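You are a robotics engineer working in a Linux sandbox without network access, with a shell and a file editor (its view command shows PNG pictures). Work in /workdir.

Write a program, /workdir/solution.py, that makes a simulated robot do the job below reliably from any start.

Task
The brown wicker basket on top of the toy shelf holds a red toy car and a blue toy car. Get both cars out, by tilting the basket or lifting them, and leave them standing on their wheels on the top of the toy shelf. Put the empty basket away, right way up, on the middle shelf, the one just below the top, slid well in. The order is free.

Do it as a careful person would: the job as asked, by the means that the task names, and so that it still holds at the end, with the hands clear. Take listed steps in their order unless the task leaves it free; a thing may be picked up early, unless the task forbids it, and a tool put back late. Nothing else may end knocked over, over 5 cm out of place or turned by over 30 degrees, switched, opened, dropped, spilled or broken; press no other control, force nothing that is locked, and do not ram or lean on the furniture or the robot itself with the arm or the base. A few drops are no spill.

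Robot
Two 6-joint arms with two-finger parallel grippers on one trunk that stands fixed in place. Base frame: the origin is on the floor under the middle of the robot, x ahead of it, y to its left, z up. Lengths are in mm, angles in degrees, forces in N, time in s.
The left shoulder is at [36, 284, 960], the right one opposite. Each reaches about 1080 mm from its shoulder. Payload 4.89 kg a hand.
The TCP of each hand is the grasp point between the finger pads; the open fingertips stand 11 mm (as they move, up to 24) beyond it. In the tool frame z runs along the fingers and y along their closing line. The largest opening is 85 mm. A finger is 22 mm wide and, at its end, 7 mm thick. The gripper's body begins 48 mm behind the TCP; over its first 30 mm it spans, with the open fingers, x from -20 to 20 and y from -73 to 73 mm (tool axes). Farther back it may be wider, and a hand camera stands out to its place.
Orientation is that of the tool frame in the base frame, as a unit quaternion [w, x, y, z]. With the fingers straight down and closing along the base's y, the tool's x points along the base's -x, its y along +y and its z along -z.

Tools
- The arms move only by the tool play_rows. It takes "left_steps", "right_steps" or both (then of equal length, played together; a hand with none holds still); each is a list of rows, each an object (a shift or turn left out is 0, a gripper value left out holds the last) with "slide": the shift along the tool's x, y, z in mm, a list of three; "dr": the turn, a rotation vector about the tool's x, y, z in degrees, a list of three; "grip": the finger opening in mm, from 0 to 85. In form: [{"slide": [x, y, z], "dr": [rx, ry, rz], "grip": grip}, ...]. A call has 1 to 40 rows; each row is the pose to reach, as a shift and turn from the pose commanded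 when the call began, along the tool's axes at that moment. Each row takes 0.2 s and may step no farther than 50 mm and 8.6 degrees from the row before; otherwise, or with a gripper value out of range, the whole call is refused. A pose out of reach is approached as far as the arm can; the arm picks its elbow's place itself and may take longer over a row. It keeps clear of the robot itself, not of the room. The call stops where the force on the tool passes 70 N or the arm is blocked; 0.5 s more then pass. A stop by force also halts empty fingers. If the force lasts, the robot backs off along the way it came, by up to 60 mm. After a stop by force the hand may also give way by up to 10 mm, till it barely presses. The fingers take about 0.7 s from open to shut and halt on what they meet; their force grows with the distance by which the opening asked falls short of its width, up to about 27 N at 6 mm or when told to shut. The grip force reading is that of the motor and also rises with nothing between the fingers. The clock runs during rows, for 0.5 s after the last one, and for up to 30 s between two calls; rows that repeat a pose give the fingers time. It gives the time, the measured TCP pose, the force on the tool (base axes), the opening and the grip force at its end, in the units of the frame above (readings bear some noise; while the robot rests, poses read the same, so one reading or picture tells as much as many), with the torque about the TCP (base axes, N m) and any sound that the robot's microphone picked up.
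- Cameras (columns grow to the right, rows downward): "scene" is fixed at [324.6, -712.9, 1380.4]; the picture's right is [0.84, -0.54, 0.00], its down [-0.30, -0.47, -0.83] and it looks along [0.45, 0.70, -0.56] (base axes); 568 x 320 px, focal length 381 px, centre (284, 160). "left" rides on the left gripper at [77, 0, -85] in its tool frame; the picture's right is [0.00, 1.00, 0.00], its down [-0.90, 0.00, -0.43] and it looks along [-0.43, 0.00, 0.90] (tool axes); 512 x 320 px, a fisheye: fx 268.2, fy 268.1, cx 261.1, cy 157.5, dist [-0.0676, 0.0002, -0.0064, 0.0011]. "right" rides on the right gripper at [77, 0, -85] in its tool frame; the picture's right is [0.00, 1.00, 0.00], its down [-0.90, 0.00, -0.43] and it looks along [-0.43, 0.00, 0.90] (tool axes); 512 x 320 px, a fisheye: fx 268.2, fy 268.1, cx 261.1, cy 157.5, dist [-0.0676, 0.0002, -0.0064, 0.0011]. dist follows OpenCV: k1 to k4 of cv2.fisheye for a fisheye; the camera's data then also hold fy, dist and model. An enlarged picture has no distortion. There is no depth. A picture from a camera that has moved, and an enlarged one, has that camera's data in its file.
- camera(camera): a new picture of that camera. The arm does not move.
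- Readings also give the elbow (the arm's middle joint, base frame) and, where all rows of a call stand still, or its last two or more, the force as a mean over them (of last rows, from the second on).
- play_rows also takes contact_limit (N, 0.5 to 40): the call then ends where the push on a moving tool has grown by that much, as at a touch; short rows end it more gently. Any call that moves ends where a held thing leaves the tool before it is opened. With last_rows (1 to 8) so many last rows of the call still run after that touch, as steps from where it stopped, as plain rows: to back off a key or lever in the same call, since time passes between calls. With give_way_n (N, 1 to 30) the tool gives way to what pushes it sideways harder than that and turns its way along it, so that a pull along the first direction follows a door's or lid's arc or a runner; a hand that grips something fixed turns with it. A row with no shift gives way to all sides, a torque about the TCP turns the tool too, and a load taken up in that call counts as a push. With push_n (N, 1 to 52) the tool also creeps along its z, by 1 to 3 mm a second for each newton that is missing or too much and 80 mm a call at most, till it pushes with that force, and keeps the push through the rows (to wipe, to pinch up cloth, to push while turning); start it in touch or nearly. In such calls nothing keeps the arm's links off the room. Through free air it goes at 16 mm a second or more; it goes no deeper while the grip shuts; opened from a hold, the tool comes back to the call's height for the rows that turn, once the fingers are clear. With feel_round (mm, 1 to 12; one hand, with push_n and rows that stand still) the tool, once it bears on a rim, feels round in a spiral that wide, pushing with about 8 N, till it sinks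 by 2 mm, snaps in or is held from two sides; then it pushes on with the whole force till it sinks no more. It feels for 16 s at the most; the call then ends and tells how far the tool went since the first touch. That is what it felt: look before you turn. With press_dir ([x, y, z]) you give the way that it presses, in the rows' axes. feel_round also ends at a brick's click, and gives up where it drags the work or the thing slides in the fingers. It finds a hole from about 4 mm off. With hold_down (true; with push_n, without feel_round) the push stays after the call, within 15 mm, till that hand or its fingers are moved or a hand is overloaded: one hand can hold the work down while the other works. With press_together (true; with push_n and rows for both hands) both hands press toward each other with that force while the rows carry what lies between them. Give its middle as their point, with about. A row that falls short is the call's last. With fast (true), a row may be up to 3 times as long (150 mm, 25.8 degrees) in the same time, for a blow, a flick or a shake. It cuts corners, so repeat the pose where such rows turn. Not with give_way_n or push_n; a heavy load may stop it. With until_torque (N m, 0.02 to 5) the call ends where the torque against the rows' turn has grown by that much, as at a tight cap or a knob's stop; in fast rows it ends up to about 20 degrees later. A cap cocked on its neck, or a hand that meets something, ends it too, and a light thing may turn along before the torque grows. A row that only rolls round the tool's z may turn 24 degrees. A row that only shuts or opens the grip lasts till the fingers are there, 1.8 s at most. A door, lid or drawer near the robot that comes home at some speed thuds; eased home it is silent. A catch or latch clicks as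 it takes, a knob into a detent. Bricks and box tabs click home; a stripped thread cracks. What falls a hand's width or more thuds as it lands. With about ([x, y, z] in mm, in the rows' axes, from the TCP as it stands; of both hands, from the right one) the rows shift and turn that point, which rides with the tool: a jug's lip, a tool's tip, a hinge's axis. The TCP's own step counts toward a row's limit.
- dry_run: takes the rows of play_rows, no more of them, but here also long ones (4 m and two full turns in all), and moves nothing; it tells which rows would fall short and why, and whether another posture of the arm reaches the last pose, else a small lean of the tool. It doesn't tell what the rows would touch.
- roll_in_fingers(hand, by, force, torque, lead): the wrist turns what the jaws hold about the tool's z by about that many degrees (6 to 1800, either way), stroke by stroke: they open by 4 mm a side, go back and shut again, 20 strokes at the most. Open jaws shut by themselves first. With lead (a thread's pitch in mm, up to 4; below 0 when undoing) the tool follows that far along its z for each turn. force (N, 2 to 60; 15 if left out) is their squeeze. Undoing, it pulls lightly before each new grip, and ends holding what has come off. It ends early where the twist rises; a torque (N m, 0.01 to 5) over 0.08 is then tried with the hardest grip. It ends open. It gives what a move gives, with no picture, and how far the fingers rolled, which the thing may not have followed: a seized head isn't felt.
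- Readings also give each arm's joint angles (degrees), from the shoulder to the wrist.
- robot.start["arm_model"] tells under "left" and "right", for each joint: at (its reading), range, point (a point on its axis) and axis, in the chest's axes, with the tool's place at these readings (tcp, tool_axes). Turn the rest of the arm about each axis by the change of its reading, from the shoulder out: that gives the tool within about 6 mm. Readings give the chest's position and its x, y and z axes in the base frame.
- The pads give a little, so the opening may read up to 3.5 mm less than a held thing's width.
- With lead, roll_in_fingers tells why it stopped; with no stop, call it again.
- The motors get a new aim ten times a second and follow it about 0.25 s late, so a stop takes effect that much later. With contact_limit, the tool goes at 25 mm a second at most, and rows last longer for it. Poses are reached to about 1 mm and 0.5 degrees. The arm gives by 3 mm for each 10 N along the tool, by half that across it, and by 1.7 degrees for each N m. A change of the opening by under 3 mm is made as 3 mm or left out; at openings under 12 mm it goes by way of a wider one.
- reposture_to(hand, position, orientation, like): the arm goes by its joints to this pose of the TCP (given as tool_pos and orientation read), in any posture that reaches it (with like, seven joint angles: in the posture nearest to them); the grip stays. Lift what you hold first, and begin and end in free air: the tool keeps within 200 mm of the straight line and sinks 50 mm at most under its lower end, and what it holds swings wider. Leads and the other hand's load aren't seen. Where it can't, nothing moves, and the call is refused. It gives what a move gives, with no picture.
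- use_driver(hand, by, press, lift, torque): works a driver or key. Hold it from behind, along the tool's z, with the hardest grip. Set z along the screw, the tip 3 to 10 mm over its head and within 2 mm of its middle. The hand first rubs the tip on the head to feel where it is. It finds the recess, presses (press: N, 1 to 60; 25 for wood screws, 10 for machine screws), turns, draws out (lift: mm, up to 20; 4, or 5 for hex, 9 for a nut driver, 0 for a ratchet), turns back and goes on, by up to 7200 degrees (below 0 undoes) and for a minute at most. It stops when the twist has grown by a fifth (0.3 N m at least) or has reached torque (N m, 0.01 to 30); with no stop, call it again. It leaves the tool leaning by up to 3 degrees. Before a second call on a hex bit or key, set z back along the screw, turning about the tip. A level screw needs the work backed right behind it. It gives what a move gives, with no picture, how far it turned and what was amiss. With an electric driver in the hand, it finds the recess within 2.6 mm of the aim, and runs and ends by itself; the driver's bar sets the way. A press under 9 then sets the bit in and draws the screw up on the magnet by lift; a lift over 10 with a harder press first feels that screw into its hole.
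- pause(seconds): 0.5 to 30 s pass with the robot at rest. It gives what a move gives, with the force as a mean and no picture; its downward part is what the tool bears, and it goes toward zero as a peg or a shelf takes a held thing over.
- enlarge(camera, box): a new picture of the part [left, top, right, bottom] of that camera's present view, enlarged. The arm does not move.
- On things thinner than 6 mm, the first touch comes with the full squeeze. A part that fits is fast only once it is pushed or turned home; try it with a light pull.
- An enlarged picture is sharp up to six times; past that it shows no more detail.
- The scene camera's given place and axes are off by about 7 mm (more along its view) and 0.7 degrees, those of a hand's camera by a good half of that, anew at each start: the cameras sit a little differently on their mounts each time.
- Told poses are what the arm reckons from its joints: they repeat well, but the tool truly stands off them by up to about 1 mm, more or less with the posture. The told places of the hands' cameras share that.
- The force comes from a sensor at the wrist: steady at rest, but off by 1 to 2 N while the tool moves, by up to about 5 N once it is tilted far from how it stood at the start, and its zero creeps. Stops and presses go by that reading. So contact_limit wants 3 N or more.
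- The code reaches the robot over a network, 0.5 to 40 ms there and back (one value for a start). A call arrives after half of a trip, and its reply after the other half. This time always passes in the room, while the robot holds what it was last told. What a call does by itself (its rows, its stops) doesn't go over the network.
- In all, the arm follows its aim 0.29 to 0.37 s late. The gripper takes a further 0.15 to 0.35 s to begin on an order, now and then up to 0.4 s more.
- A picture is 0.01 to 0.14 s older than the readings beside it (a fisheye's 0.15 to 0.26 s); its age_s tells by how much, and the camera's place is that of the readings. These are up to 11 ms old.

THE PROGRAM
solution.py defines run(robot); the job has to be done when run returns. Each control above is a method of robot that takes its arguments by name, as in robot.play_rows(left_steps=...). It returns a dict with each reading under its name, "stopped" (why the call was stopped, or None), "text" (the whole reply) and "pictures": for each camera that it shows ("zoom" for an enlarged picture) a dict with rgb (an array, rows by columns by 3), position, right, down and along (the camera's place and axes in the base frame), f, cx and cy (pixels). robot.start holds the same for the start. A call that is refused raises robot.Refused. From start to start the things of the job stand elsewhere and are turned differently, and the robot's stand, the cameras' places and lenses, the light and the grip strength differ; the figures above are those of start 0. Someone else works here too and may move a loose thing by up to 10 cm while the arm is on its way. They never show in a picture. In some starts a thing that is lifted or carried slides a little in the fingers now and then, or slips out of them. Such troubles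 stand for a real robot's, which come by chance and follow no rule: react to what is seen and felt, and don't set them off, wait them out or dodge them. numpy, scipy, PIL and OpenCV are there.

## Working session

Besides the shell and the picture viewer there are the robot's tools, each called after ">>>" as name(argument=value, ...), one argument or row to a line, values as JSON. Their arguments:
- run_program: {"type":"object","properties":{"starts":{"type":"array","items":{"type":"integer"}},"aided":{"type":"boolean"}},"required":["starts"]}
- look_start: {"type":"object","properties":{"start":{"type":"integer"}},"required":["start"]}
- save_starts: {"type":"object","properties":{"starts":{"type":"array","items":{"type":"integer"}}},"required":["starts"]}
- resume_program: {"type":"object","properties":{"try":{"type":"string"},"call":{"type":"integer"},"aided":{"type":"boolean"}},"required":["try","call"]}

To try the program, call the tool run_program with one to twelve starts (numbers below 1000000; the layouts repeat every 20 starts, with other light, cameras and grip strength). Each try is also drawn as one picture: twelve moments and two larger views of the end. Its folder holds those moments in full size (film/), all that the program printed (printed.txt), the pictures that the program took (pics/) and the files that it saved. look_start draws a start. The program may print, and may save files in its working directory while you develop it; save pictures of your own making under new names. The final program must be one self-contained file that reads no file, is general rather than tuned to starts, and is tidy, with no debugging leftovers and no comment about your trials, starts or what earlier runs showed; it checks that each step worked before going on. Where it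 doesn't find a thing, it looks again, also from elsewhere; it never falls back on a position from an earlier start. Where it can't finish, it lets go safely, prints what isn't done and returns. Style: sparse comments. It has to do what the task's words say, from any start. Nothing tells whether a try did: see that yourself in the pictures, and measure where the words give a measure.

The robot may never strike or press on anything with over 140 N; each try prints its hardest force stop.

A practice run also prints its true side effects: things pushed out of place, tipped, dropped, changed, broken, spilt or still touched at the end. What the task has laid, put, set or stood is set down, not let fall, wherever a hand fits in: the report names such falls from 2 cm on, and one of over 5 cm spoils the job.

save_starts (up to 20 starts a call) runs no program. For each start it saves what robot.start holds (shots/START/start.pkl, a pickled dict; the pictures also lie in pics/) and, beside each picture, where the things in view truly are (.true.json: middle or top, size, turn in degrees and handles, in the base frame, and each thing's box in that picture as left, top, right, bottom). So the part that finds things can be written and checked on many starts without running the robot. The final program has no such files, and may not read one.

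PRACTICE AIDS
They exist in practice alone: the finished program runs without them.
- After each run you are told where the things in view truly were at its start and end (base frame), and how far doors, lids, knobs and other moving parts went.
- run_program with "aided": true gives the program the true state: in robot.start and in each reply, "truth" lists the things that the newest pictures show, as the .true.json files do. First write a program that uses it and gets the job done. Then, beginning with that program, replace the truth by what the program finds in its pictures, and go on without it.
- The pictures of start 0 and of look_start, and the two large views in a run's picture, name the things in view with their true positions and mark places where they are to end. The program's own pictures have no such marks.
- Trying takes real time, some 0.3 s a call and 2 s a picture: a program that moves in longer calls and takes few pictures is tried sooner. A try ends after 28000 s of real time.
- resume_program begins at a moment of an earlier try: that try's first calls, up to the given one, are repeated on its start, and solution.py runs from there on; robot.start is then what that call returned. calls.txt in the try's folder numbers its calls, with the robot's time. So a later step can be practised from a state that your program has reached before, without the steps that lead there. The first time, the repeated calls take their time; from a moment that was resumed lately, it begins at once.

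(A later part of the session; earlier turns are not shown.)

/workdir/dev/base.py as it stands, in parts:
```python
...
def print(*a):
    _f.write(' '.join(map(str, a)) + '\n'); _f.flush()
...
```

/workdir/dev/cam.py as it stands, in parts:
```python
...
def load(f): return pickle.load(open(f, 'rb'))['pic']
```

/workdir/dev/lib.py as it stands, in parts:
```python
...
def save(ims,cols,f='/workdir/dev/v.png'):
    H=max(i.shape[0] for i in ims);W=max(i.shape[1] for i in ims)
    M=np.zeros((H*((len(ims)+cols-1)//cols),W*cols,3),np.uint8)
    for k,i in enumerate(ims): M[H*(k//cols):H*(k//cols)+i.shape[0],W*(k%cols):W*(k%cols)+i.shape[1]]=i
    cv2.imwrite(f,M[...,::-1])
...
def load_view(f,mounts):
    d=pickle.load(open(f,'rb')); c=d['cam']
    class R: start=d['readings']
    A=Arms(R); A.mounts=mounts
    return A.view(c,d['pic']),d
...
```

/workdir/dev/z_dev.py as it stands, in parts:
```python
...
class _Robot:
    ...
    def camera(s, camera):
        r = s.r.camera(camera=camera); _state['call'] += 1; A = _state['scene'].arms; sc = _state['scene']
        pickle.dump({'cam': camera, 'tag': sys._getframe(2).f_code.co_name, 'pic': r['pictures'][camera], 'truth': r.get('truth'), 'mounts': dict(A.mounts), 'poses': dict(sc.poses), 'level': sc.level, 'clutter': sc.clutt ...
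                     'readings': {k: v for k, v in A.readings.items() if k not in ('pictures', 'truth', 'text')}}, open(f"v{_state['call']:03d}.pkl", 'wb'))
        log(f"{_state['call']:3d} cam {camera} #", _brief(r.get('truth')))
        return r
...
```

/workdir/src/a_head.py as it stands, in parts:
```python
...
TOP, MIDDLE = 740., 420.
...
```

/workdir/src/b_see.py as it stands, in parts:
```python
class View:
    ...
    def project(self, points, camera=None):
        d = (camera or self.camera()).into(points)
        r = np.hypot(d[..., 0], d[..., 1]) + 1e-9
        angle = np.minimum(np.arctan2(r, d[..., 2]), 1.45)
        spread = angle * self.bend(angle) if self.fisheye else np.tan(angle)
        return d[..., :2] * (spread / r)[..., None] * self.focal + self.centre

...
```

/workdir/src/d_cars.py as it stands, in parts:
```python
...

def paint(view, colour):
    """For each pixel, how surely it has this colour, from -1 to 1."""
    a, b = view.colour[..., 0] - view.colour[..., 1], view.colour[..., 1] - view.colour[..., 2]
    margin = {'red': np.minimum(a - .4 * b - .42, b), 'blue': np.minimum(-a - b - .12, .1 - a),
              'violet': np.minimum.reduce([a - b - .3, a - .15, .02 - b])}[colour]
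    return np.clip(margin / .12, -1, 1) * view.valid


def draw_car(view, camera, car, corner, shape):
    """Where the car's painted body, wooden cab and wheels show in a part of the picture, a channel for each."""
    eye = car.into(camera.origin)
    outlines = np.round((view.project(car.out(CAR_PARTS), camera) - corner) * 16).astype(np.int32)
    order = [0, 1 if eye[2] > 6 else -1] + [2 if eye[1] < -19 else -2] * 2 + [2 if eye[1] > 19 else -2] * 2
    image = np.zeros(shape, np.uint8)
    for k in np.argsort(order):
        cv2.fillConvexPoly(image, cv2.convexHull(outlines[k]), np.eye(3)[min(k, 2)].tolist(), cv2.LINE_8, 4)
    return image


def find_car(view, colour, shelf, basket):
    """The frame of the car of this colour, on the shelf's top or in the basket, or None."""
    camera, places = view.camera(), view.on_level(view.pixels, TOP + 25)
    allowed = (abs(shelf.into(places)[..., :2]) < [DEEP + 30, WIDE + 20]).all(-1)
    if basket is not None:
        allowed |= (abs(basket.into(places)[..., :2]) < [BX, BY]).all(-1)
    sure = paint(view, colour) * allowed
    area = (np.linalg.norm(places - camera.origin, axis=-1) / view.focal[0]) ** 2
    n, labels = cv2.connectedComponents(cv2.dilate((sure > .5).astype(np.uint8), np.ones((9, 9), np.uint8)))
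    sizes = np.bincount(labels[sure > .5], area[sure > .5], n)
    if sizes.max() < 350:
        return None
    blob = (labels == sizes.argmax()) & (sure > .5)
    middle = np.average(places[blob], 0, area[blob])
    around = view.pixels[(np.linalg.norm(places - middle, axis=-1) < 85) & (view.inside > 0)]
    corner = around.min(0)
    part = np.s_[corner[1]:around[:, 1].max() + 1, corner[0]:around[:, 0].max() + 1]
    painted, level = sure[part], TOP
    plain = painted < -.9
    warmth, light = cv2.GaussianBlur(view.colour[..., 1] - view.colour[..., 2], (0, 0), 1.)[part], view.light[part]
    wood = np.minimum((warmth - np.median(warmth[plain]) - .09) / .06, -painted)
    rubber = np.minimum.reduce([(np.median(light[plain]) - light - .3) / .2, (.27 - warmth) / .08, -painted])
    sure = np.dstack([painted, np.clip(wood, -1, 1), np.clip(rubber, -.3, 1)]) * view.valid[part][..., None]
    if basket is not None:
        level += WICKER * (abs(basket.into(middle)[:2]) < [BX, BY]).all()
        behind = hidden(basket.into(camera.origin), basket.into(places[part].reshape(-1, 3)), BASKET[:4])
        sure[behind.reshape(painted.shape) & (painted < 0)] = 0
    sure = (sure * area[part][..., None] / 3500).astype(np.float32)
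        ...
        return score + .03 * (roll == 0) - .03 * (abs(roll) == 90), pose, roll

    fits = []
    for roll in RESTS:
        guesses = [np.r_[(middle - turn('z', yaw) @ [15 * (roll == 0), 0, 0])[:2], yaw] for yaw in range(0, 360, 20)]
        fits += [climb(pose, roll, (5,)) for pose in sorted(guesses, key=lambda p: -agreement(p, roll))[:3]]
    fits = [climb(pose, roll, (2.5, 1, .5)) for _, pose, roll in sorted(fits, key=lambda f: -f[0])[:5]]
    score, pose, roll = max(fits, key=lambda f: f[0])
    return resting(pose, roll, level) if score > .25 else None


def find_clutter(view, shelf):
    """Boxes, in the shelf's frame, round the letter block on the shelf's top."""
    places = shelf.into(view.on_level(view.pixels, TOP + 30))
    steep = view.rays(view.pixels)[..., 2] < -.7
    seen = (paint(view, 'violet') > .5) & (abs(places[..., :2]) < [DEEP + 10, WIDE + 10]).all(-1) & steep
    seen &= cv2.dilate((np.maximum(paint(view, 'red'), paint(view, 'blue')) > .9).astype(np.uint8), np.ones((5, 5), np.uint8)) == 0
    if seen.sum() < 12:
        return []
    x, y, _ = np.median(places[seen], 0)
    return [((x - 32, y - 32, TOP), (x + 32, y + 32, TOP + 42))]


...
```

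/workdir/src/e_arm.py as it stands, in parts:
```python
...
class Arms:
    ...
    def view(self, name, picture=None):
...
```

View /workdir/dev/v.png

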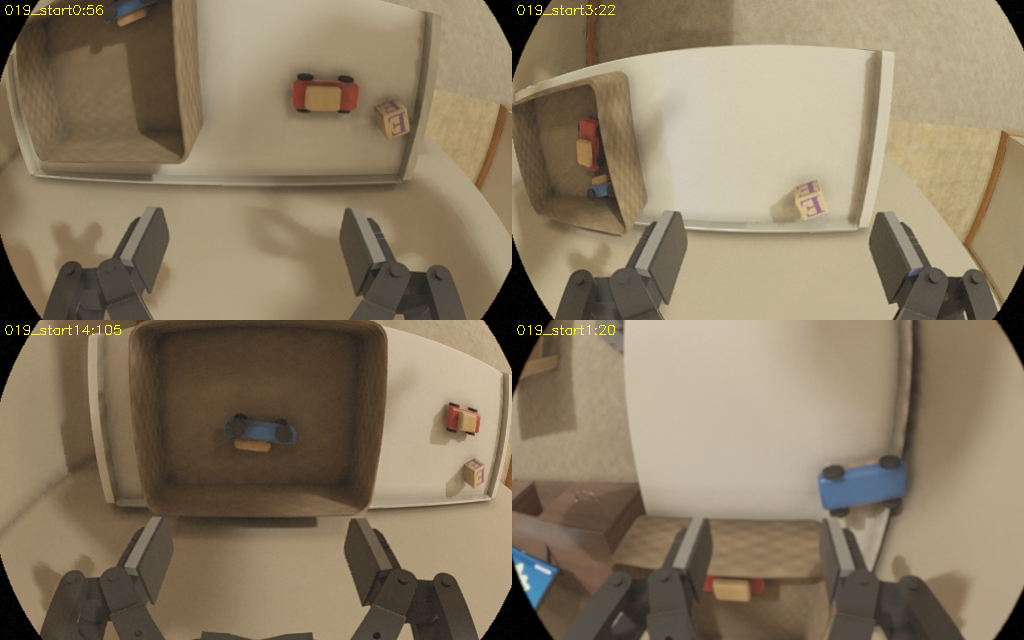

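```bash
cd /workdir && cat > dev/t24.py <<'E'
exec(open('dev/lib.py').read())
import sys
ims=[]
for a in sys.argv[1:]:
    r,n,col=a.split(':'); f=f'runs/{r}/v{int(n):03d}.pkl'; d=pickle.load(open(f,'rb')); v,_=load_view(f,d['mounts'])
    A,B=v.colour[...,0]-v.colour[...,1],v.colour[...,1]-v.colour[...,2]
    t=max([t for t in d['truth'] if t['name'].endswith('car')],key=lambda t:t['tilt']); p=v.project(np.array(t['centre'],float)).astype(int)
    m=(-A-B) if col=='blue' else A-.4*B
    sub=np.s_[max(p[1]-45,0):p[1]+45,p[0]-55:p[0]+55]; area=(np.linalg.norm(t['centre']-v.camera().origin)/v.focal[0])**2
    print(a,'bg %.2f max %.2f'%(np.median(m[sub]),m[sub].max()),[int((m[sub]>x).sum()*area) for x in (-.2,-.1,0,.1,.18)])
    rs=lambda x:cv2.resize(x,None,fx=3,fy=3,interpolation=cv2.INTER_NEAREST)
    ims+=[rs((255*(v.data['rgb'][sub]/255.)**.6).astype(np.uint8)),rs(cv2.applyColorMap(np.clip((m[sub]+.6)*212,0,255).astype(np.uint8),cv2.COLORMAP_JET)[...,::-1])]
save(ims,4)
E
python3 dev/t24.py 019_start0:54:blue 019_start3:20:blue 019_start14:105:blue 019_start3:22:blue; grep -n -B9 -A3 'play . t.*70' runs/019_start15/log.txt | grep stopped | cut -c1-150; grep -n stopped runs/019_start15/log.txt | cut -c1-130
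```

```text
019_start0:54:blue bg -0.63 max -0.16 [53, 0, 0, 0, 0]
019_start3:20:blue bg -0.39 max 0.08 [177, 120, 48, 0, 0]
019_start14:105:blue bg -0.75 max 0.40 [1427, 1182, 949, 765, 626]
019_start3:22:blue bg -0.66 max 0.34 [743, 574, 485, 367, 303]
70: 44 play r t80 [-15 150 767] F [0 0 1] o 37.9 21 stopped in row 5 (right hand): the force on the tool changed by as much as 
128: 81 play r t140 [ 15  30 766] F [0 0 0] o 50.0 20 stopped in row 5 (right hand): the force on the tool changed by as much as 
169:104 play l t181 [-175   30  476] F [0 0 0] o 6.0 20 stopped in row 5 (left hand): the force on the tool changed by as much as 
170:104 play r t181 [-262 -141  477] F [ 1  0 -1] o 6.0 20 stopped in row 5 (left hand): the force on the tool changed by as much 
```

View /workdir/dev/v.png

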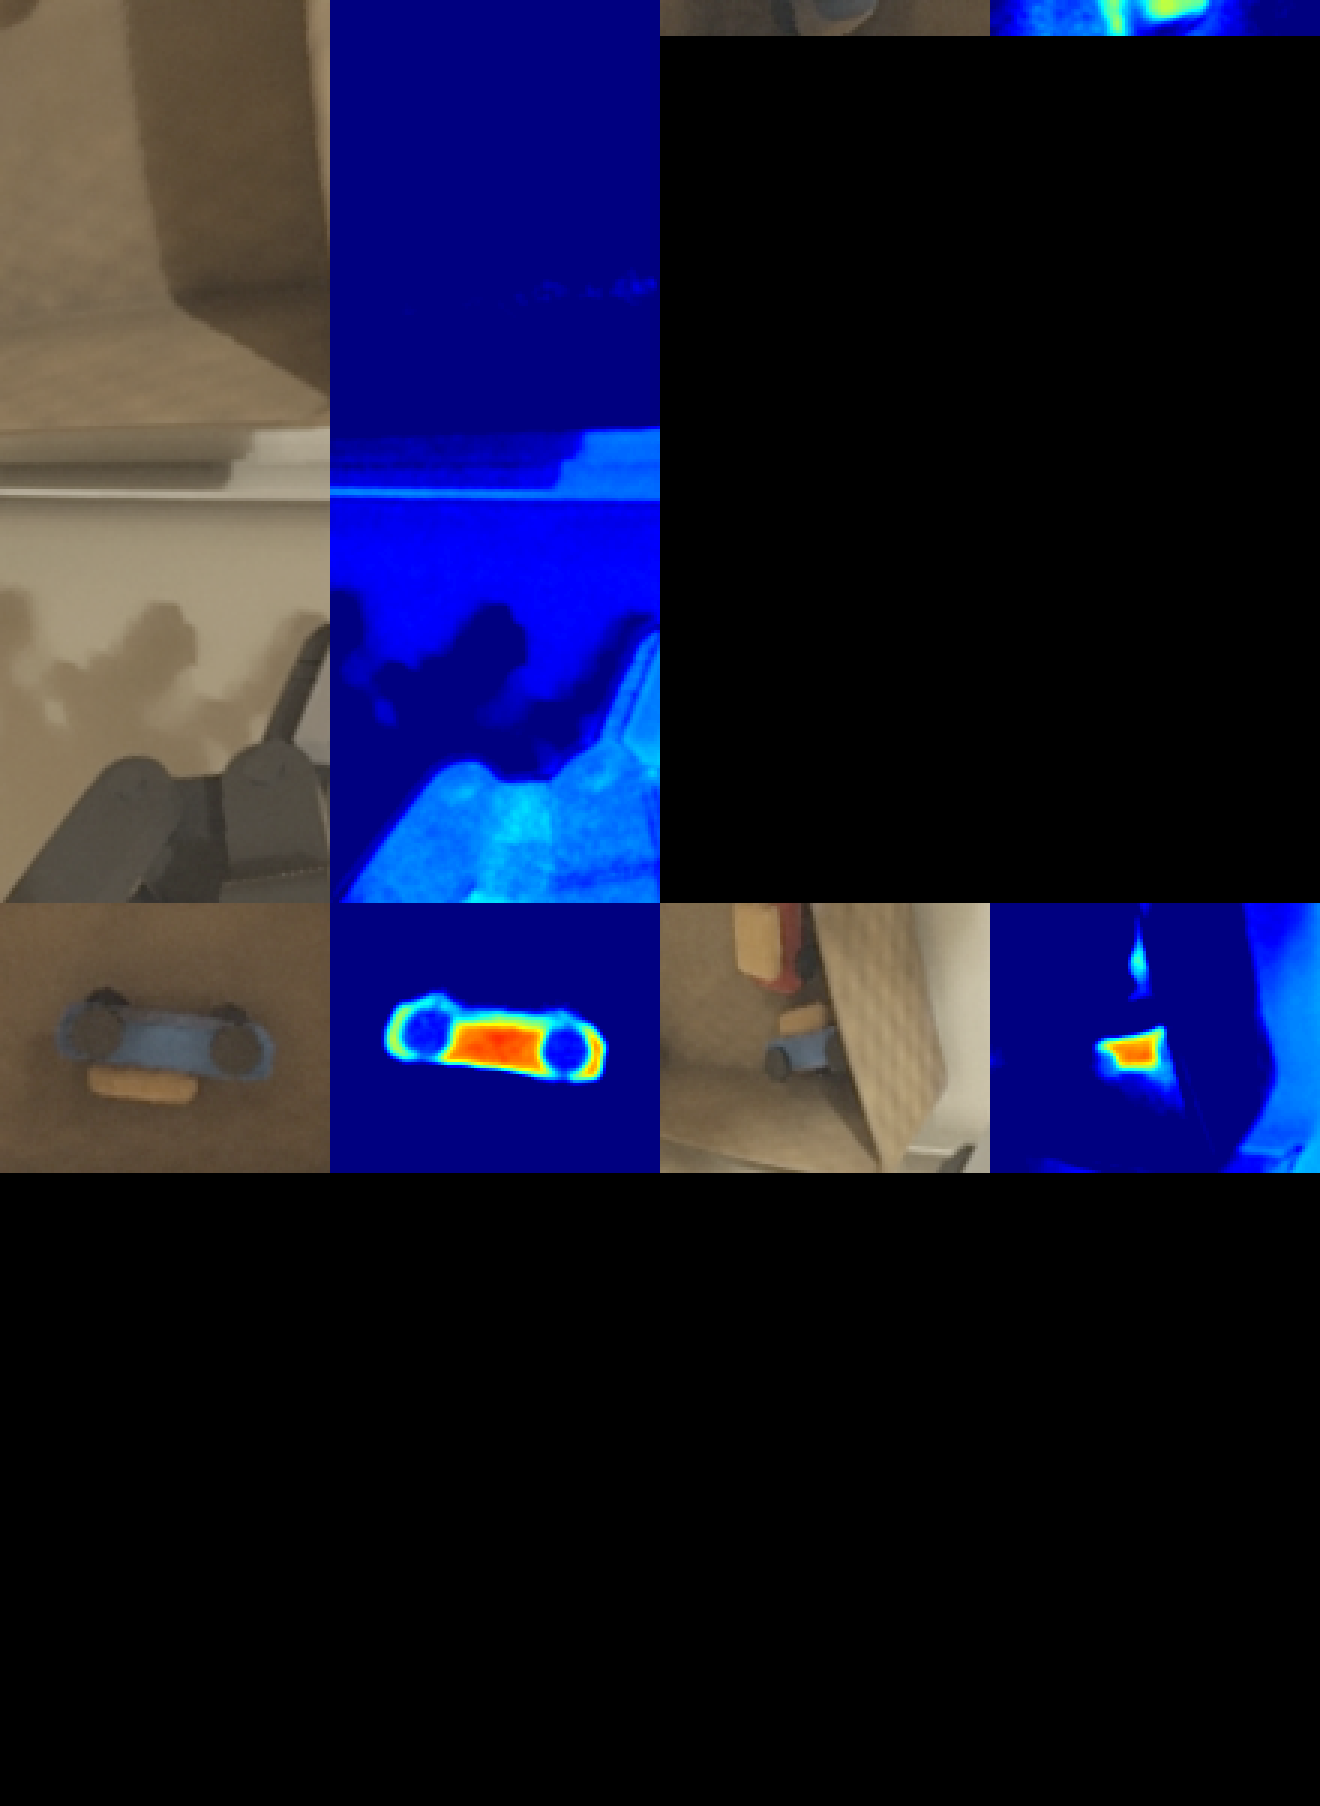

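```bash
cd /workdir && python3 dev/t22.py 'runs/019_*' > /tmp/a.txt; head -4 /tmp/a.txt; python3 - <<'E'
s=open('src/d_cars.py').read()
a=s.index("def paint("); b=s.index("def draw_car(")
s=s[:a]+'''def paint(view, colour):
    """For each pixel, by how much it has this colour. Below zero it has not."""
    a, b = view.colour[..., 0] - view.colour[..., 1], view.colour[..., 1] - view.colour[..., 2]
    return {'red': np.minimum(a - .4 * b - .45, 4 * b), 'blue': np.minimum(-a - b - .1, .6 - 4 * a),
            'violet': np.minimum.reduce([a - b - .36, a - .21, -.04 - b])}[colour]


'''+s[b:]
a=s.index("    sure = paint(view, colour) * allowed"); b=s.index("    warmth, light =")
s=s[:a]+'''    tint = paint(view, colour)
    coloured = (tint > 0) & allowed & (view.valid > 0)
    area = (np.linalg.norm(places - camera.origin, axis=-1) / view.focal[0]) ** 2
    n, labels = cv2.connectedComponents(cv2.dilate(coloured.astype(np.uint8), np.ones((9, 9), np.uint8)))
    sizes = np.bincount(labels[coloured], area[coloured], n)
    if sizes.max() < 200:
        return None
    blob = (labels == sizes.argmax()) & coloured
    middle = np.average(places[blob], 0, area[blob])
    around = view.pixels[(np.linalg.norm(places - middle, axis=-1) < 85) & (view.inside > 0)]
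    corner = around.min(0)
    part = np.s_[corner[1]:around[:, 1].max() + 1, corner[0]:around[:, 0].max() + 1]
    plain = ~coloured[part] & (view.valid[part] > 0)
    painted = np.clip((tint[part] - (np.percentile(tint[blob], 70) + np.percentile(tint[part][plain], 80)) / 2) / .12, -1, 1)
    level = TOP
'''+s[b:]
s=s.replace("seen = (paint(view, 'violet') > .5) &","seen = (paint(view, 'violet') > 0) & (view.valid > 0) &")
s=s.replace("np.maximum(paint(view, 'red'), paint(view, 'blue')) > .9)","np.maximum(paint(view, 'red'), paint(view, 'blue')) > .12)")
s=s.replace("if score > .25 else None","if score > .2 else None")
open('src/d_cars.py','w').write(s)
E
python3 dev/t22.py 'runs/019_*' > /tmp/b.txt; cat /tmp/b.txt | head -70
```

```text
look_down 227 pos [ 3.6  6.4 15.5 17.1] yaw [  2.  90. 180. 180.]
run 70 pos [ 3.3  5.5 22.  31.2] yaw [  1.  178.1 180.  180. ]
take 201 pos [ 2.5  6.2 25.3 27.5] yaw [  1. 179. 180. 180.]
134 bad
look_down 234 pos [ 3.6  6.5 15.6 17.8] yaw [  1.   92.4 180.  180. ]
run 72 pos [ 3.3  5.6 13.1 18. ] yaw [  1.5 178.9 180.  180. ]
take 208 pos [ 2.5  6.6 24.5 27.5] yaw [  1.  179.3 180.  180. ]
125 bad
019_start0/v054 run 99 99 115 -1
019_start0/v062 look_down 2.0 174.0 115.0 115.0
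019_start1/v043 look_down 8.0 1.0 174.0 180.0
019_start1/v046 take 18.0 180.0 0.0 0.0
019_start1/v054 look_down 8.0 2.0 174.0 180.0
019_start1/v149 run 3.0 179.0 115.0 115.0
019_start1/v153 look_down 1.0 180.0 115.0 115.0
019_start1/v156 take 2.0 180.0 115.0 115.0
019_start1/v158 take 2.0 180.0 115.0 115.0
019_start1/v166 look_down 3.0 180.0 115.0 115.0
019_start1/v169 take 1.0 179.0 115.0 115.0
019_start1/v171 take 1.0 180.0 115.0 115.0
019_start1/v173 take 1.0 179.0 115.0 115.0
019_start10/v071 take 17.0 151.0 0.0 0.0
019_start10/v092 run 99 99 0 -1
019_start11/v038 run 4.0 180.0 115.0 115.0
019_start11/v042 look_down 0.0 179.0 115.0 115.0
019_start11/v046 take 0.0 179.0 115.0 115.0
019_start11/v048 take 0.0 179.0 115.0 115.0
019_start11/v050 take 99 99 115 -1
019_start11/v057 look_down 4.0 179.0 115.0 115.0
019_start11/v061 take 1.0 179.0 115.0 115.0
019_start11/v063 take 1.0 177.0 115.0 115.0
019_start11/v065 take 1.0 175.0 115.0 115.0
019_start11/v070 run 2.0 179.0 90.0 90.0
019_start11/v075 look_down 0.0 179.0 90.0 90.0
019_start11/v078 take 4.0 178.0 90.0 90.0
019_start11/v080 take 1.0 177.0 90.0 90.0
019_start11/v082 take 2.0 177.0 90.0 90.0
019_start11/v122 run 3.0 179.0 180.0 180.0
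019_start11/v129 take 3.0 180.0 180.0 180.0
019_start11/v131 take 5.0 180.0 180.0 180.0
019_start11/v133 take 99 99 0 -1
019_start11/v133 take 6.0 180.0 180.0 180.0
019_start11/v140 run 3.0 179.0 180.0 180.0
019_start11/v149 take 3.0 180.0 180.0 180.0
019_start11/v151 take 99 99 0 -1
019_start11/v151 take 5.0 179.0 180.0 180.0
019_start11/v158 run 3.0 179.0 180.0 180.0
019_start11/v165 take 1.0 180.0 180.0 180.0
019_start11/v174 take 2.0 179.0 180.0 180.0
019_start11/v182 look_down 3.0 180.0 180.0 180.0
019_start11/v191 look_down 0.0 180.0 180.0 180.0
019_start11/v194 take 1.0 180.0 180.0 180.0
019_start11/v196 take 1.0 180.0 180.0 180.0
019_start11/v198 take 3.0 180.0 180.0 180.0
019_start11/v203 run 2.0 180.0 180.0 180.0
019_start11/v207 look_down 1.0 180.0 180.0 180.0
019_start11/v210 take 4.0 180.0 180.0 180.0
019_start11/v212 take 2.0 180.0 180.0 180.0
019_start11/v214 take 6.0 180.0 180.0 180.0
019_start11/v225 look_down 1.0 178.0 115.0 115.0
019_start11/v228 take 2.0 179.0 115.0 115.0
019_start11/v230 take 1.0 179.0 115.0 115.0
019_start11/v232 take 1.0 178.0 115.0 115.0
019_start12/v020 run 99 99 0 -1
019_start13/v020 run 99 99 180 -1
019_start13/v024 look_down 3.0 179.0 180.0 180.0
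019_start13/v026 look_down 5.0 180.0 180.0 180.0
019_start13/v029 take 0.0 180.0 180.0 180.0
019_start13/v033 look_down 1.0 180.0 180.0 180.0
019_start13/v049 look_down 4.0 179.0 180.0 180.0
019_start13/v052 take 2.0 180.0 180.0 180.0
019_start13/v054 take 2.0 180.0 180.0 180.0
019_start13/v056 take 2.0 180.0 180.0 180.0
019_start13/v062 run 8.0 179.0 115.0 115.0
```

```bash
cd /workdir; ls; ls dev src; wc -l src/*; cat dev/mk.sh; cat src/a_head.py
```

```text
dev
pics
runs
shots
solution.py
src
start0
dev:
base.py
cam.py
drop.txt
e1.py
e2.py
e3.py
e4.py
e5.py
e6.py
e7.py
e8.py
jobproto.py
kin.py
lib.py
m0.png
m1.png
m2.png
m3.png
mk.sh
mont.py
sum.py
summ.py
sv.py
t1.py
t10.py
t11.py
t12.py
t13.py
t14.py
t15.py
t16.py
t17.py
t18.py
t19.py
t2.py
t20.py
t21.py
t22.py
t23.py
t24.py
t3.py
t4.py
t5.py
t6.py
t7.py
t8.py
t9.py
v.png
x1.py
z_dev.py

src:
a_head.py
b_see.py
c_find.py
d_cars.py
e_arm.py
f_job.py
g_run.py
  123 src/a_head.py
  220 src/b_see.py
   32 src/c_find.py
  128 src/d_cars.py
  151 src/e_arm.py
  541 src/f_job.py
   13 src/g_run.py
 1208 total
#!/bin/bash
cd /workdir; cat src/[a-y]_*.py ${@} > solution.py; python3 -m pyflakes solution.py 2>/dev/null; python3 -c "exec(open('solution.py').read())"
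"""Lift two toy cars out of a basket, stand them on the shelf's top, put the basket on the middle shelf.

Lengths are in mm, angles in degrees. A flat pose is (x, y, yaw). The shelf's own frame has x toward
the wall, y to the left and z up from the floor; the basket's has x along its short side.
"""
import collections
import functools
import itertools

import cv2
import numpy as np
from scipy.optimize import least_squares
from scipy.spatial.transform import Rotation

HANDS = ('left', 'right')
COLOURS = ('red', 'blue')
UP = np.array([0., 0., 1.])
DOWN = np.diag([-1., 1., -1.])
LENS = np.array([77., 0., -85.])

TOP, MIDDLE = 740., 420.
DEEP, WIDE = 140., 380.
SHELF = [((-DEEP, -WIDE, TOP - 20), (DEEP, WIDE, TOP)), ((-DEEP, -WIDE, MIDDLE - 20), (DEEP, WIDE, MIDDLE)),
         ((-145, WIDE, 0), (148, 400, 760)), ((-145, -400, 0), (148, -WIDE, 760)),
         ((DEEP, -WIDE, 0), (148, WIDE, 760))]
WALLS = [((148, -900, 0), (600, 560, 2500)), ((-1500, -900, 0), (600, -650, 2500))]
STAND = [((-110, -560, 730), (180, 560, 797)), ((-80, -80, 0), (80, 80, 760))]

BX, BY, BZ, WICKER = 120., 145., 90., 6.
BASKET = [((-BX, -BY, 0), (-BX + WICKER, BY, BZ)), ((BX - WICKER, -BY, 0), (BX, BY, BZ)),
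          ((-BX, -BY, 0), (BX, -BY + WICKER, BZ)), ((-BX, BY - WICKER, 0), (BX, BY, BZ)),
          ((-BX, -BY, 0), (BX, BY, WICKER))]


class Trouble(Exception):
    """The job cannot go on."""


def turn(axis, angle):
    c, s = np.cos(np.radians(angle)), np.sin(np.radians(angle))
    i, j = {'x': (1, 2), 'y': (2, 0), 'z': (0, 1)}[axis]
    m = np.eye(3)
    m[i, i], m[j, j], m[i, j], m[j, i] = c, c, -s, s
    return m


def wrap(angle, period=360.):
    return (angle + period / 2) % period - period / 2


def angle_between(a, b):
    return np.degrees(Rotation.from_matrix(a.T @ b).magnitude())


class Frame:
    def __init__(self, origin, axes):
        self.origin, self.axes = np.array(origin, float), axes

    @staticmethod
    def flat(pose, z=0.):
        return Frame([pose[0], pose[1], z], turn('z', pose[2]))

    @property
    def yaw(self):
        return np.degrees(np.arctan2(self.axes[1, 0], self.axes[0, 0]))

    def out(self, points):
        return np.asarray(points, float) @ self.axes.T + self.origin

    def into(self, points):
        return (np.asarray(points, float) - self.origin) @ self.axes

    def __matmul__(self, other):
        return Frame(self.out(other.origin), self.axes @ other.axes)

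    def inverse(self):
        return Frame(-self.origin @ self.axes, self.axes.T)

    def moved(self, shift):
        return Frame(self.origin + shift, self.axes)

    def back(self, distance):
        return self.moved(-distance * self.axes[:, 2])

    def raised(self, z):
        return self.moved(UP * max(z - self.origin[2], 0))


def box_distance(points, boxes):
    """The distance from each point to the nearest box, below zero inside it."""
    axes, nearest = np.ascontiguousarray(np.moveaxis(points, -1, 0)), np.inf
    for lo, hi in boxes:
        x, y, z = (abs(p - (a + b) / 2) - (b - a) / 2 for p, a, b in zip(axes, lo, hi))
        outside = np.sqrt(sum(np.maximum(d, 0) ** 2 for d in (x, y, z)))
        nearest = np.minimum(nearest, outside + np.minimum(np.maximum(np.maximum(x, y), z), 0))
    return nearest


def corners(lo, hi):
    return np.array(list(itertools.product(*zip(lo, hi))), float)


def hidden(eye, points, boxes):
    """Which points lie behind a box, seen from the eye."""
    lo, hi = np.array(boxes, float).transpose(1, 0, 2)
    ray = (points - eye)[:, None] + 1e-9
    a, b = (lo + .4 - eye) / ray, (hi - .4 - eye) / ray
    near, far = np.minimum(a, b).max(-1), np.maximum(a, b).min(-1)
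    return ((near < far) & (near < 1) & (far > 0)).any(-1)


def finger_tip(opening):
    """How far the fingertips stand beyond the TCP."""
    return np.interp(opening, [0, 20, 40, 60, 85], [24.5, 24, 22, 18.5, 11])


def finger_boxes(opening):
    half, tip = opening / 2, finger_tip(opening)
    parts = [((-11, half, tip - 38), (11, half + 8, tip)), ((-11, half, tip - 38), (11, half + 14, tip - 6)),
             ((-15, half + 1, tip - 56), (15, half + 32, tip - 37)),
             ((-19, max(half - 8, 7), -95), (19, 62 + opening / 7, tip - 55))]
    mirrored = [((a[0], -b[1], a[2]), (b[0], -a[1], b[2])) for a, b in parts]
    return parts + mirrored + [((-20, -42, -100), (20, 42, -48))]
```

```bash
cd /workdir; cat src/b_see.py src/c_find.py
```

```text
class View:
    """A picture with its camera. `mounts` holds what is known of each camera's mounting error."""

    def __init__(self, name, picture, mounts, tool=None, opening=85.):
        self.name, self.data, self.mounts, self.tool, self.opening = name, picture, mounts, tool, opening
        self.colour = np.log(cv2.GaussianBlur(picture['rgb'].astype(np.float32), (0, 0), .8) + 4)
        self.light, self.cool = self.colour.mean(-1), 2 * (self.colour[..., 2] - self.colour[..., 0])
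        self.fisheye = picture.get('model') == 'fisheye'
        self.focal = np.array([picture['f'], picture.get('fy', picture['f'])])
        self.centre = np.array([picture['cx'], picture['cy']]) - .5
        self.told = Frame(picture['position'], np.array([picture[k] for k in ('right', 'down', 'along')], float).T)
        rows, cols = self.light.shape
        self.pixels = np.stack(np.meshgrid(np.arange(cols), np.arange(rows)), -1)
        self.inside = np.zeros((rows, cols), np.uint8)
        self.inside[2:-2, 2:-2] = 1
        if self.fisheye:
            self.inside[np.linalg.norm(self.pixels - self.centre, axis=-1) > 252] = 0
        self.valid = self.inside.copy()
        if tool is not None:
            self.mask(tool, finger_boxes(opening), 4)

    def camera(self, error=None):
        error = self.mounts[self.name] if error is None else error
        return self.told @ Frame(error[:3], Rotation.from_rotvec(error[3:], degrees=True).as_matrix())

    def bend(self, angle):
        k, a2 = self.data['dist'], angle * angle
        return 1 + a2 * (k[0] + a2 * (k[1] + a2 * (k[2] + a2 * k[3])))

    def project(self, points, camera=None):
        d = (camera or self.camera()).into(points)
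        r = np.hypot(d[..., 0], d[..., 1]) + 1e-9
        angle = np.minimum(np.arctan2(r, d[..., 2]), 1.45)
        spread = angle * self.bend(angle) if self.fisheye else np.tan(angle)
        return d[..., :2] * (spread / r)[..., None] * self.focal + self.centre

    def rays(self, pixels):
        xy = (np.asarray(pixels, float) - self.centre) / self.focal
        r = np.linalg.norm(xy, axis=-1) + 1e-9
        angle = r if self.fisheye else np.arctan(r)
        for _ in range(6 * self.fisheye):
            angle = np.minimum(r / self.bend(angle), 1.45)
        return np.concatenate([xy * (np.sin(angle) / r)[..., None], np.cos(angle)[..., None]], -1) @ self.camera().axes.T

    def on_level(self, pixels, z):
        eye, rays = self.camera().origin, self.rays(pixels)
        return eye + rays * ((z - eye[2]) / np.minimum(rays[..., 2:], -.05))

    def mask(self, frame, boxes, grow):
        cover = np.zeros_like(self.valid)
        for box in boxes:
            outline = cv2.convexHull(np.clip(self.project(frame.out(corners(*box))), -3000, 3000).astype(np.int32))
            cv2.fillConvexPoly(cover, outline, 1)
        self.valid[cv2.dilate(cover, np.ones((2 * grow + 1,) * 2, np.uint8)) > 0] = 0

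    def mask_spheres(self, centres, radii):
        eye, rays = self.camera().origin, self.rays(self.pixels)
        for offset, radius in zip(centres - eye, radii):
            self.valid[rays @ offset > np.sqrt(max(offset @ offset - radius ** 2, 0))] = 0

    @staticmethod
    def sample(image, pixels, how=cv2.INTER_LINEAR):
        pixels = np.clip(pixels, -3000, 3000).astype(np.float32)
        return cv2.remap(image, pixels[..., 0], pixels[..., 1], how)


def search_rectangle(views, images, z, half, signs, yaws, keep, allowed=None):
    """Flat poses at which the images show a level rectangle, best first.

    signs: for its near, far, right and left side, 1 if brighter inside, -1 if darker, 0 for either.
    """
    cell = 5.
    grid = np.stack(np.meshgrid(np.arange(150, 1450, cell), np.arange(-900, 900, cell), [z], indexing='ij'), -1)[:, :, 0]
    slopes = []
    for view, image in zip(views, images):
        pixels = view.project(grid)
        seen = cv2.erode(view.sample(view.valid, pixels, cv2.INTER_NEAREST), np.ones((5, 5), np.uint8))
        gx, gy = np.gradient(cv2.GaussianBlur(view.sample(cv2.GaussianBlur(image, (0, 0), 1.), pixels), (0, 0), .8))
        size = np.hypot(gx, gy) + 1e-9
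        slopes.append((gx / size, gy / size, seen * size / (size + .03)))
    reach = int(np.hypot(*half) / cell) + 2
    found = []
    for yaw in yaws:
        axes, score = turn('z', yaw)[:2, :2], 0
        for side, sign in enumerate(signs):
            k, way = side // 2, side % 2 * 2 - 1
            outward = axes[:, k] * way
            fit = 0
            for gx, gy, weight in slopes:
                agree = -(gx * outward[0] + gy * outward[1])
                fit = fit + weight * (np.maximum(agree * sign, 0) if sign else .7 * abs(agree)) ** 5
            line = outward * half[k] + np.arange(-half[1 - k], half[1 - k], cell)[:, None] * axes[:, 1 - k]
            kernel = np.zeros((2 * reach + 1,) * 2, np.float32)
            kernel[tuple((np.round(line / cell).astype(int) + reach).T)] = 1 / len(line)
            fit = cv2.filter2D(cv2.GaussianBlur(fit.astype(np.float32), (0, 0), 1.), -1, kernel, borderType=cv2.BORDER_CONSTANT)
            score = score + np.sqrt(np.maximum(fit, 0) + .02)
        if allowed is not None:
            score = score * allowed(grid)
        peaks = np.argwhere((score == cv2.dilate(score, np.ones((7, 7), np.uint8))) & (score > .8 * score.max()))
        found += [(score[i, j], np.array([grid[i, j, 0], grid[i, j, 1], yaw])) for i, j in peaks]
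    best = []
    for _, pose in sorted(found, key=lambda f: -f[0]):
        if all(np.hypot(*(pose - p)[:2]) > 16 or abs(pose[2] - p[2]) > 7 for p in best):
            best.append(pose)
        if len(best) == keep:
            break
    return best


def edge_model(lines, spacing):
    """Points along edges: place, direction, and the way into the darker side (zero if unknown)."""
    out = []
    for a, b, *dark in lines:
        length = np.linalg.norm(np.subtract(b, a))
        n, along = max(int(length / spacing), 2), np.subtract(b, a) / length
        places = a + np.outer((np.arange(n) + .5) / n * length, along)
        out.append(np.stack(np.broadcast_arrays(places, along, dark[0] if dark else 0.), 1))
    return np.concatenate(out)


@functools.lru_cache(None)
def shelf_edges():
    lines = [((-DEEP, -WIDE, z), (-DEEP, WIDE, z)) for z in (TOP, TOP - 20, MIDDLE, MIDDLE - 20)]
    lines += [((x, -WIDE, 760), (x, WIDE, 760), (way, 0, 0)) for x, way in ((DEEP, -1), (148, 1))]
    for s, (y, way) in itertools.product((-1, 1), ((WIDE, -1), (400, 1))):
        lines += [((-140, s * y, 760), (140, s * y, 760), (0, s * way, 0)), ((-145, s * y, 450), (-145, s * y, 750))]
    return edge_model(lines, 20)


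def basket_edges(eye):
    """The basket's outline as seen from the eye."""
    lines = []
    for k, way in itertools.product((0, 1), (-1, 1)):
        outward, along = np.eye(3)[k] * way, np.eye(3)[1 - k] * ((BX, BY)[1 - k] - 22)
        facing = eye @ outward > (BX, BY)[k]
        middle = outward * ((BX, BY)[k] - 1) + UP * (3 if facing else BZ - 1)
        lines.append((middle - along, middle + along, UP * facing - outward))
    return edge_model(lines, 10)


def finger_edges(opening):
    lines, tip = [], finger_tip(opening)
    for s in (-1, 1):
        y = s * opening / 2
        lines += [((-8, y, tip), (8, y, tip), (0, s, -1)), ((-11, y, tip - 3), (-11, y, tip - 30), (1, s, 0)),
                  ((11, y + s * 2, tip), (11, y + s * 6, tip), (0, 0, -1))]
    return edge_model(lines, 3)


def match_edges(view, image, frame, edges, blockers, reach, valid):
    """For the visible edge points: their place in the model, the image edge near them, its normal and its worth."""
    eye = view.camera().origin
    points = frame.out(edges[:, 0])
    pixels = view.project(points)
    ok = view.sample(valid, pixels[None], cv2.INTER_NEAREST)[0] > 0
    for owner, boxes in blockers:
        ok &= ~hidden(owner.into(eye), owner.into(points), boxes)
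    along = view.project(frame.out(edges[:, 0] + edges[:, 1])) - pixels
    along /= np.linalg.norm(along, axis=1)[:, None] + 1e-9
    normal = along[:, ::-1] * [-1, 1]
    dark = np.sign(((view.project(frame.out(edges[:, 0] + edges[:, 2])) - pixels) * normal).sum(1))
    edges, pixels, along, normal, dark = edges[ok], pixels[ok], along[ok], normal[ok], dark[ok]
    if not len(edges):
        return edges[:, 0], pixels, normal, np.zeros(0), np.zeros(0)
    steps = np.arange(-reach - 1, reach + 1.01, .5)
    line = pixels[:, None] + steps[:, None] * normal[:, None]
    profile = np.mean([view.sample(image, line + t * along[:, None]) for t in (-3, -1, 1, 3)], 0)
    slope = profile[:, 2:] - profile[:, :-2]
    size = abs(slope) * (slope * dark[:, None] <= 0) * view.sample(valid, line[:, 1:-1], cv2.INTER_NEAREST)
    before, here, after = size[:, :-2], size[:, 1:-1], size[:, 2:]
    offsets = steps[2:-2]
    worth = (here > before) * (here >= after) * here ** 2 / (here ** 2 + .025 ** 2)
    at = np.arange(len(edges)), (worth * np.sqrt(here) / (1 + (2 * offsets / reach) ** 2)).argmax(1)
    offset = offsets[at[1]] + .25 * (before - after)[at] / np.minimum((before - 2 * here + after)[at], -1e-9) * (worth[at] > 0)
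    return edges[:, 0], pixels + offset[:, None] * normal, normal, worth[at], offset


def match_scene(views, poses, name, reach, level):
    frames = {k: Frame.flat(pose, level * (k == 'basket')) for k, pose in poses.items()}
    frame, blockers = frames[name], [(frames['shelf'], SHELF)]
    if name == 'basket':
        return [match_edges(v, v.cool, frame, basket_edges(frame.into(v.camera().origin)), blockers, reach, v.valid) for v in views]
    blockers += [(frames['basket'], BASKET)] if 'basket' in frames else []
    return [match_edges(v, v.light, frame, shelf_edges(), blockers, reach, v.valid) for v in views]


def support(views, poses, name, level=TOP):
    """The share of a thing's visible edges that the pictures bear out."""
    matches = match_scene(views, poses, name, 3, level)
    worth, offset = (np.concatenate([m[i] for m in matches]) for i in (3, 4))
    return float((worth / (1 + (offset / 2) ** 4)).sum() / (len(worth) + 15))


def fit_scene(views, poses, free, level=TOP, reaches=(7, 4, 3), calibrate=False):
    """Refine the poses named in `free` on the pictures' edges, and with `calibrate` the cameras' mounts too."""
    poses, mounts = dict(poses), views[0].mounts
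    cameras = sorted({v.name for v in views}) if calibrate else []

    def unpack(x):
        return dict(zip(free, x[:3 * len(free)].reshape(-1, 3))), dict(zip(cameras, x[3 * len(free):].reshape(-1, 6)))

    def misfit(change):
        now, errors = unpack(start + change)
        out = [change[:3 * len(free)] / 40] + [e / [3, 3, 3, .35, .35, .35] for e in errors.values()]
        for view, name, (points, targets, normals, worth, _) in matches:
            frame = view.tool if name == 'tool' else Frame.flat(now[name], level * (name == 'basket'))
            miss = ((view.project(frame.out(points), view.camera(errors.get(view.name))) - targets) * normals).sum(1)
            out.append(.6 * np.sign(miss) * np.sqrt(worth * np.log1p((4 * miss / reach) ** 2)))
        return np.concatenate(out)

    for reach in reaches:
        matches = [(v, name, m) for name in free for v, m in zip(views, match_scene(views, poses, name, reach, level))]
        matches += [(v, 'tool', match_edges(v, v.light, v.tool, finger_edges(v.opening), [], reach, v.inside)) for v in views if calibrate]
        start = np.concatenate([poses[name] for name in free] + [mounts[c] for c in cameras])
        now, errors = unpack(start + least_squares(misfit, 0 * start, max_nfev=6).x)
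        poses.update(now)
        mounts.update(errors)
    return poses


def best_fit(views, poses, name, guesses, spans, level=TOP):
    """The best supported pose near the guesses. Parallel edges make false fits, so it is also tried shifted."""
    def rated(pose):
        return support(views, {**poses, name: pose}, name, level), pose

    def best(candidates, n):
        return [pose for _, pose in sorted(map(rated, candidates), key=lambda r: -r[0])[:n]]

    def refined(candidates):
        return best([fit_scene(views, {**poses, name: pose}, [name], level)[name] for pose in candidates], 1)[0]

    pose = refined(guesses)
    for axis in (1, 0, 1):
        shifts = np.outer(np.arange(-spans[axis], spans[axis] + 1, 4), np.eye(3)[axis])
        pose = refined([pose] + best([np.r_[p[:2], pose[2]] for p in Frame.flat(pose).out(shifts)], 3))
    return rated(pose)[::-1]


def find_shelf(views):
    guesses = search_rectangle(views, [v.light for v in views], 752, (143, 398), (1, 0, 0, 0), np.arange(-75, 76, 2.5), 6)
    return best_fit([v for v in views if v.name in HANDS], {}, 'shelf', guesses, (48, 100))


def find_basket(views, shelf):
    def allowed(points):
        return (abs(Frame.flat(shelf).into(points)[..., :2] + [55, 0]) < [95, WIDE - BX + 10]).all(-1)

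    yaws = shelf[2] + np.arange(-48, 49, 4)
    guesses = search_rectangle(views, [v.cool for v in views], TOP + BZ, (BX, BY), (-1,) * 4, yaws, 6, allowed)
    return best_fit(views, {'shelf': shelf}, 'basket', guesses, (28, 28))
```

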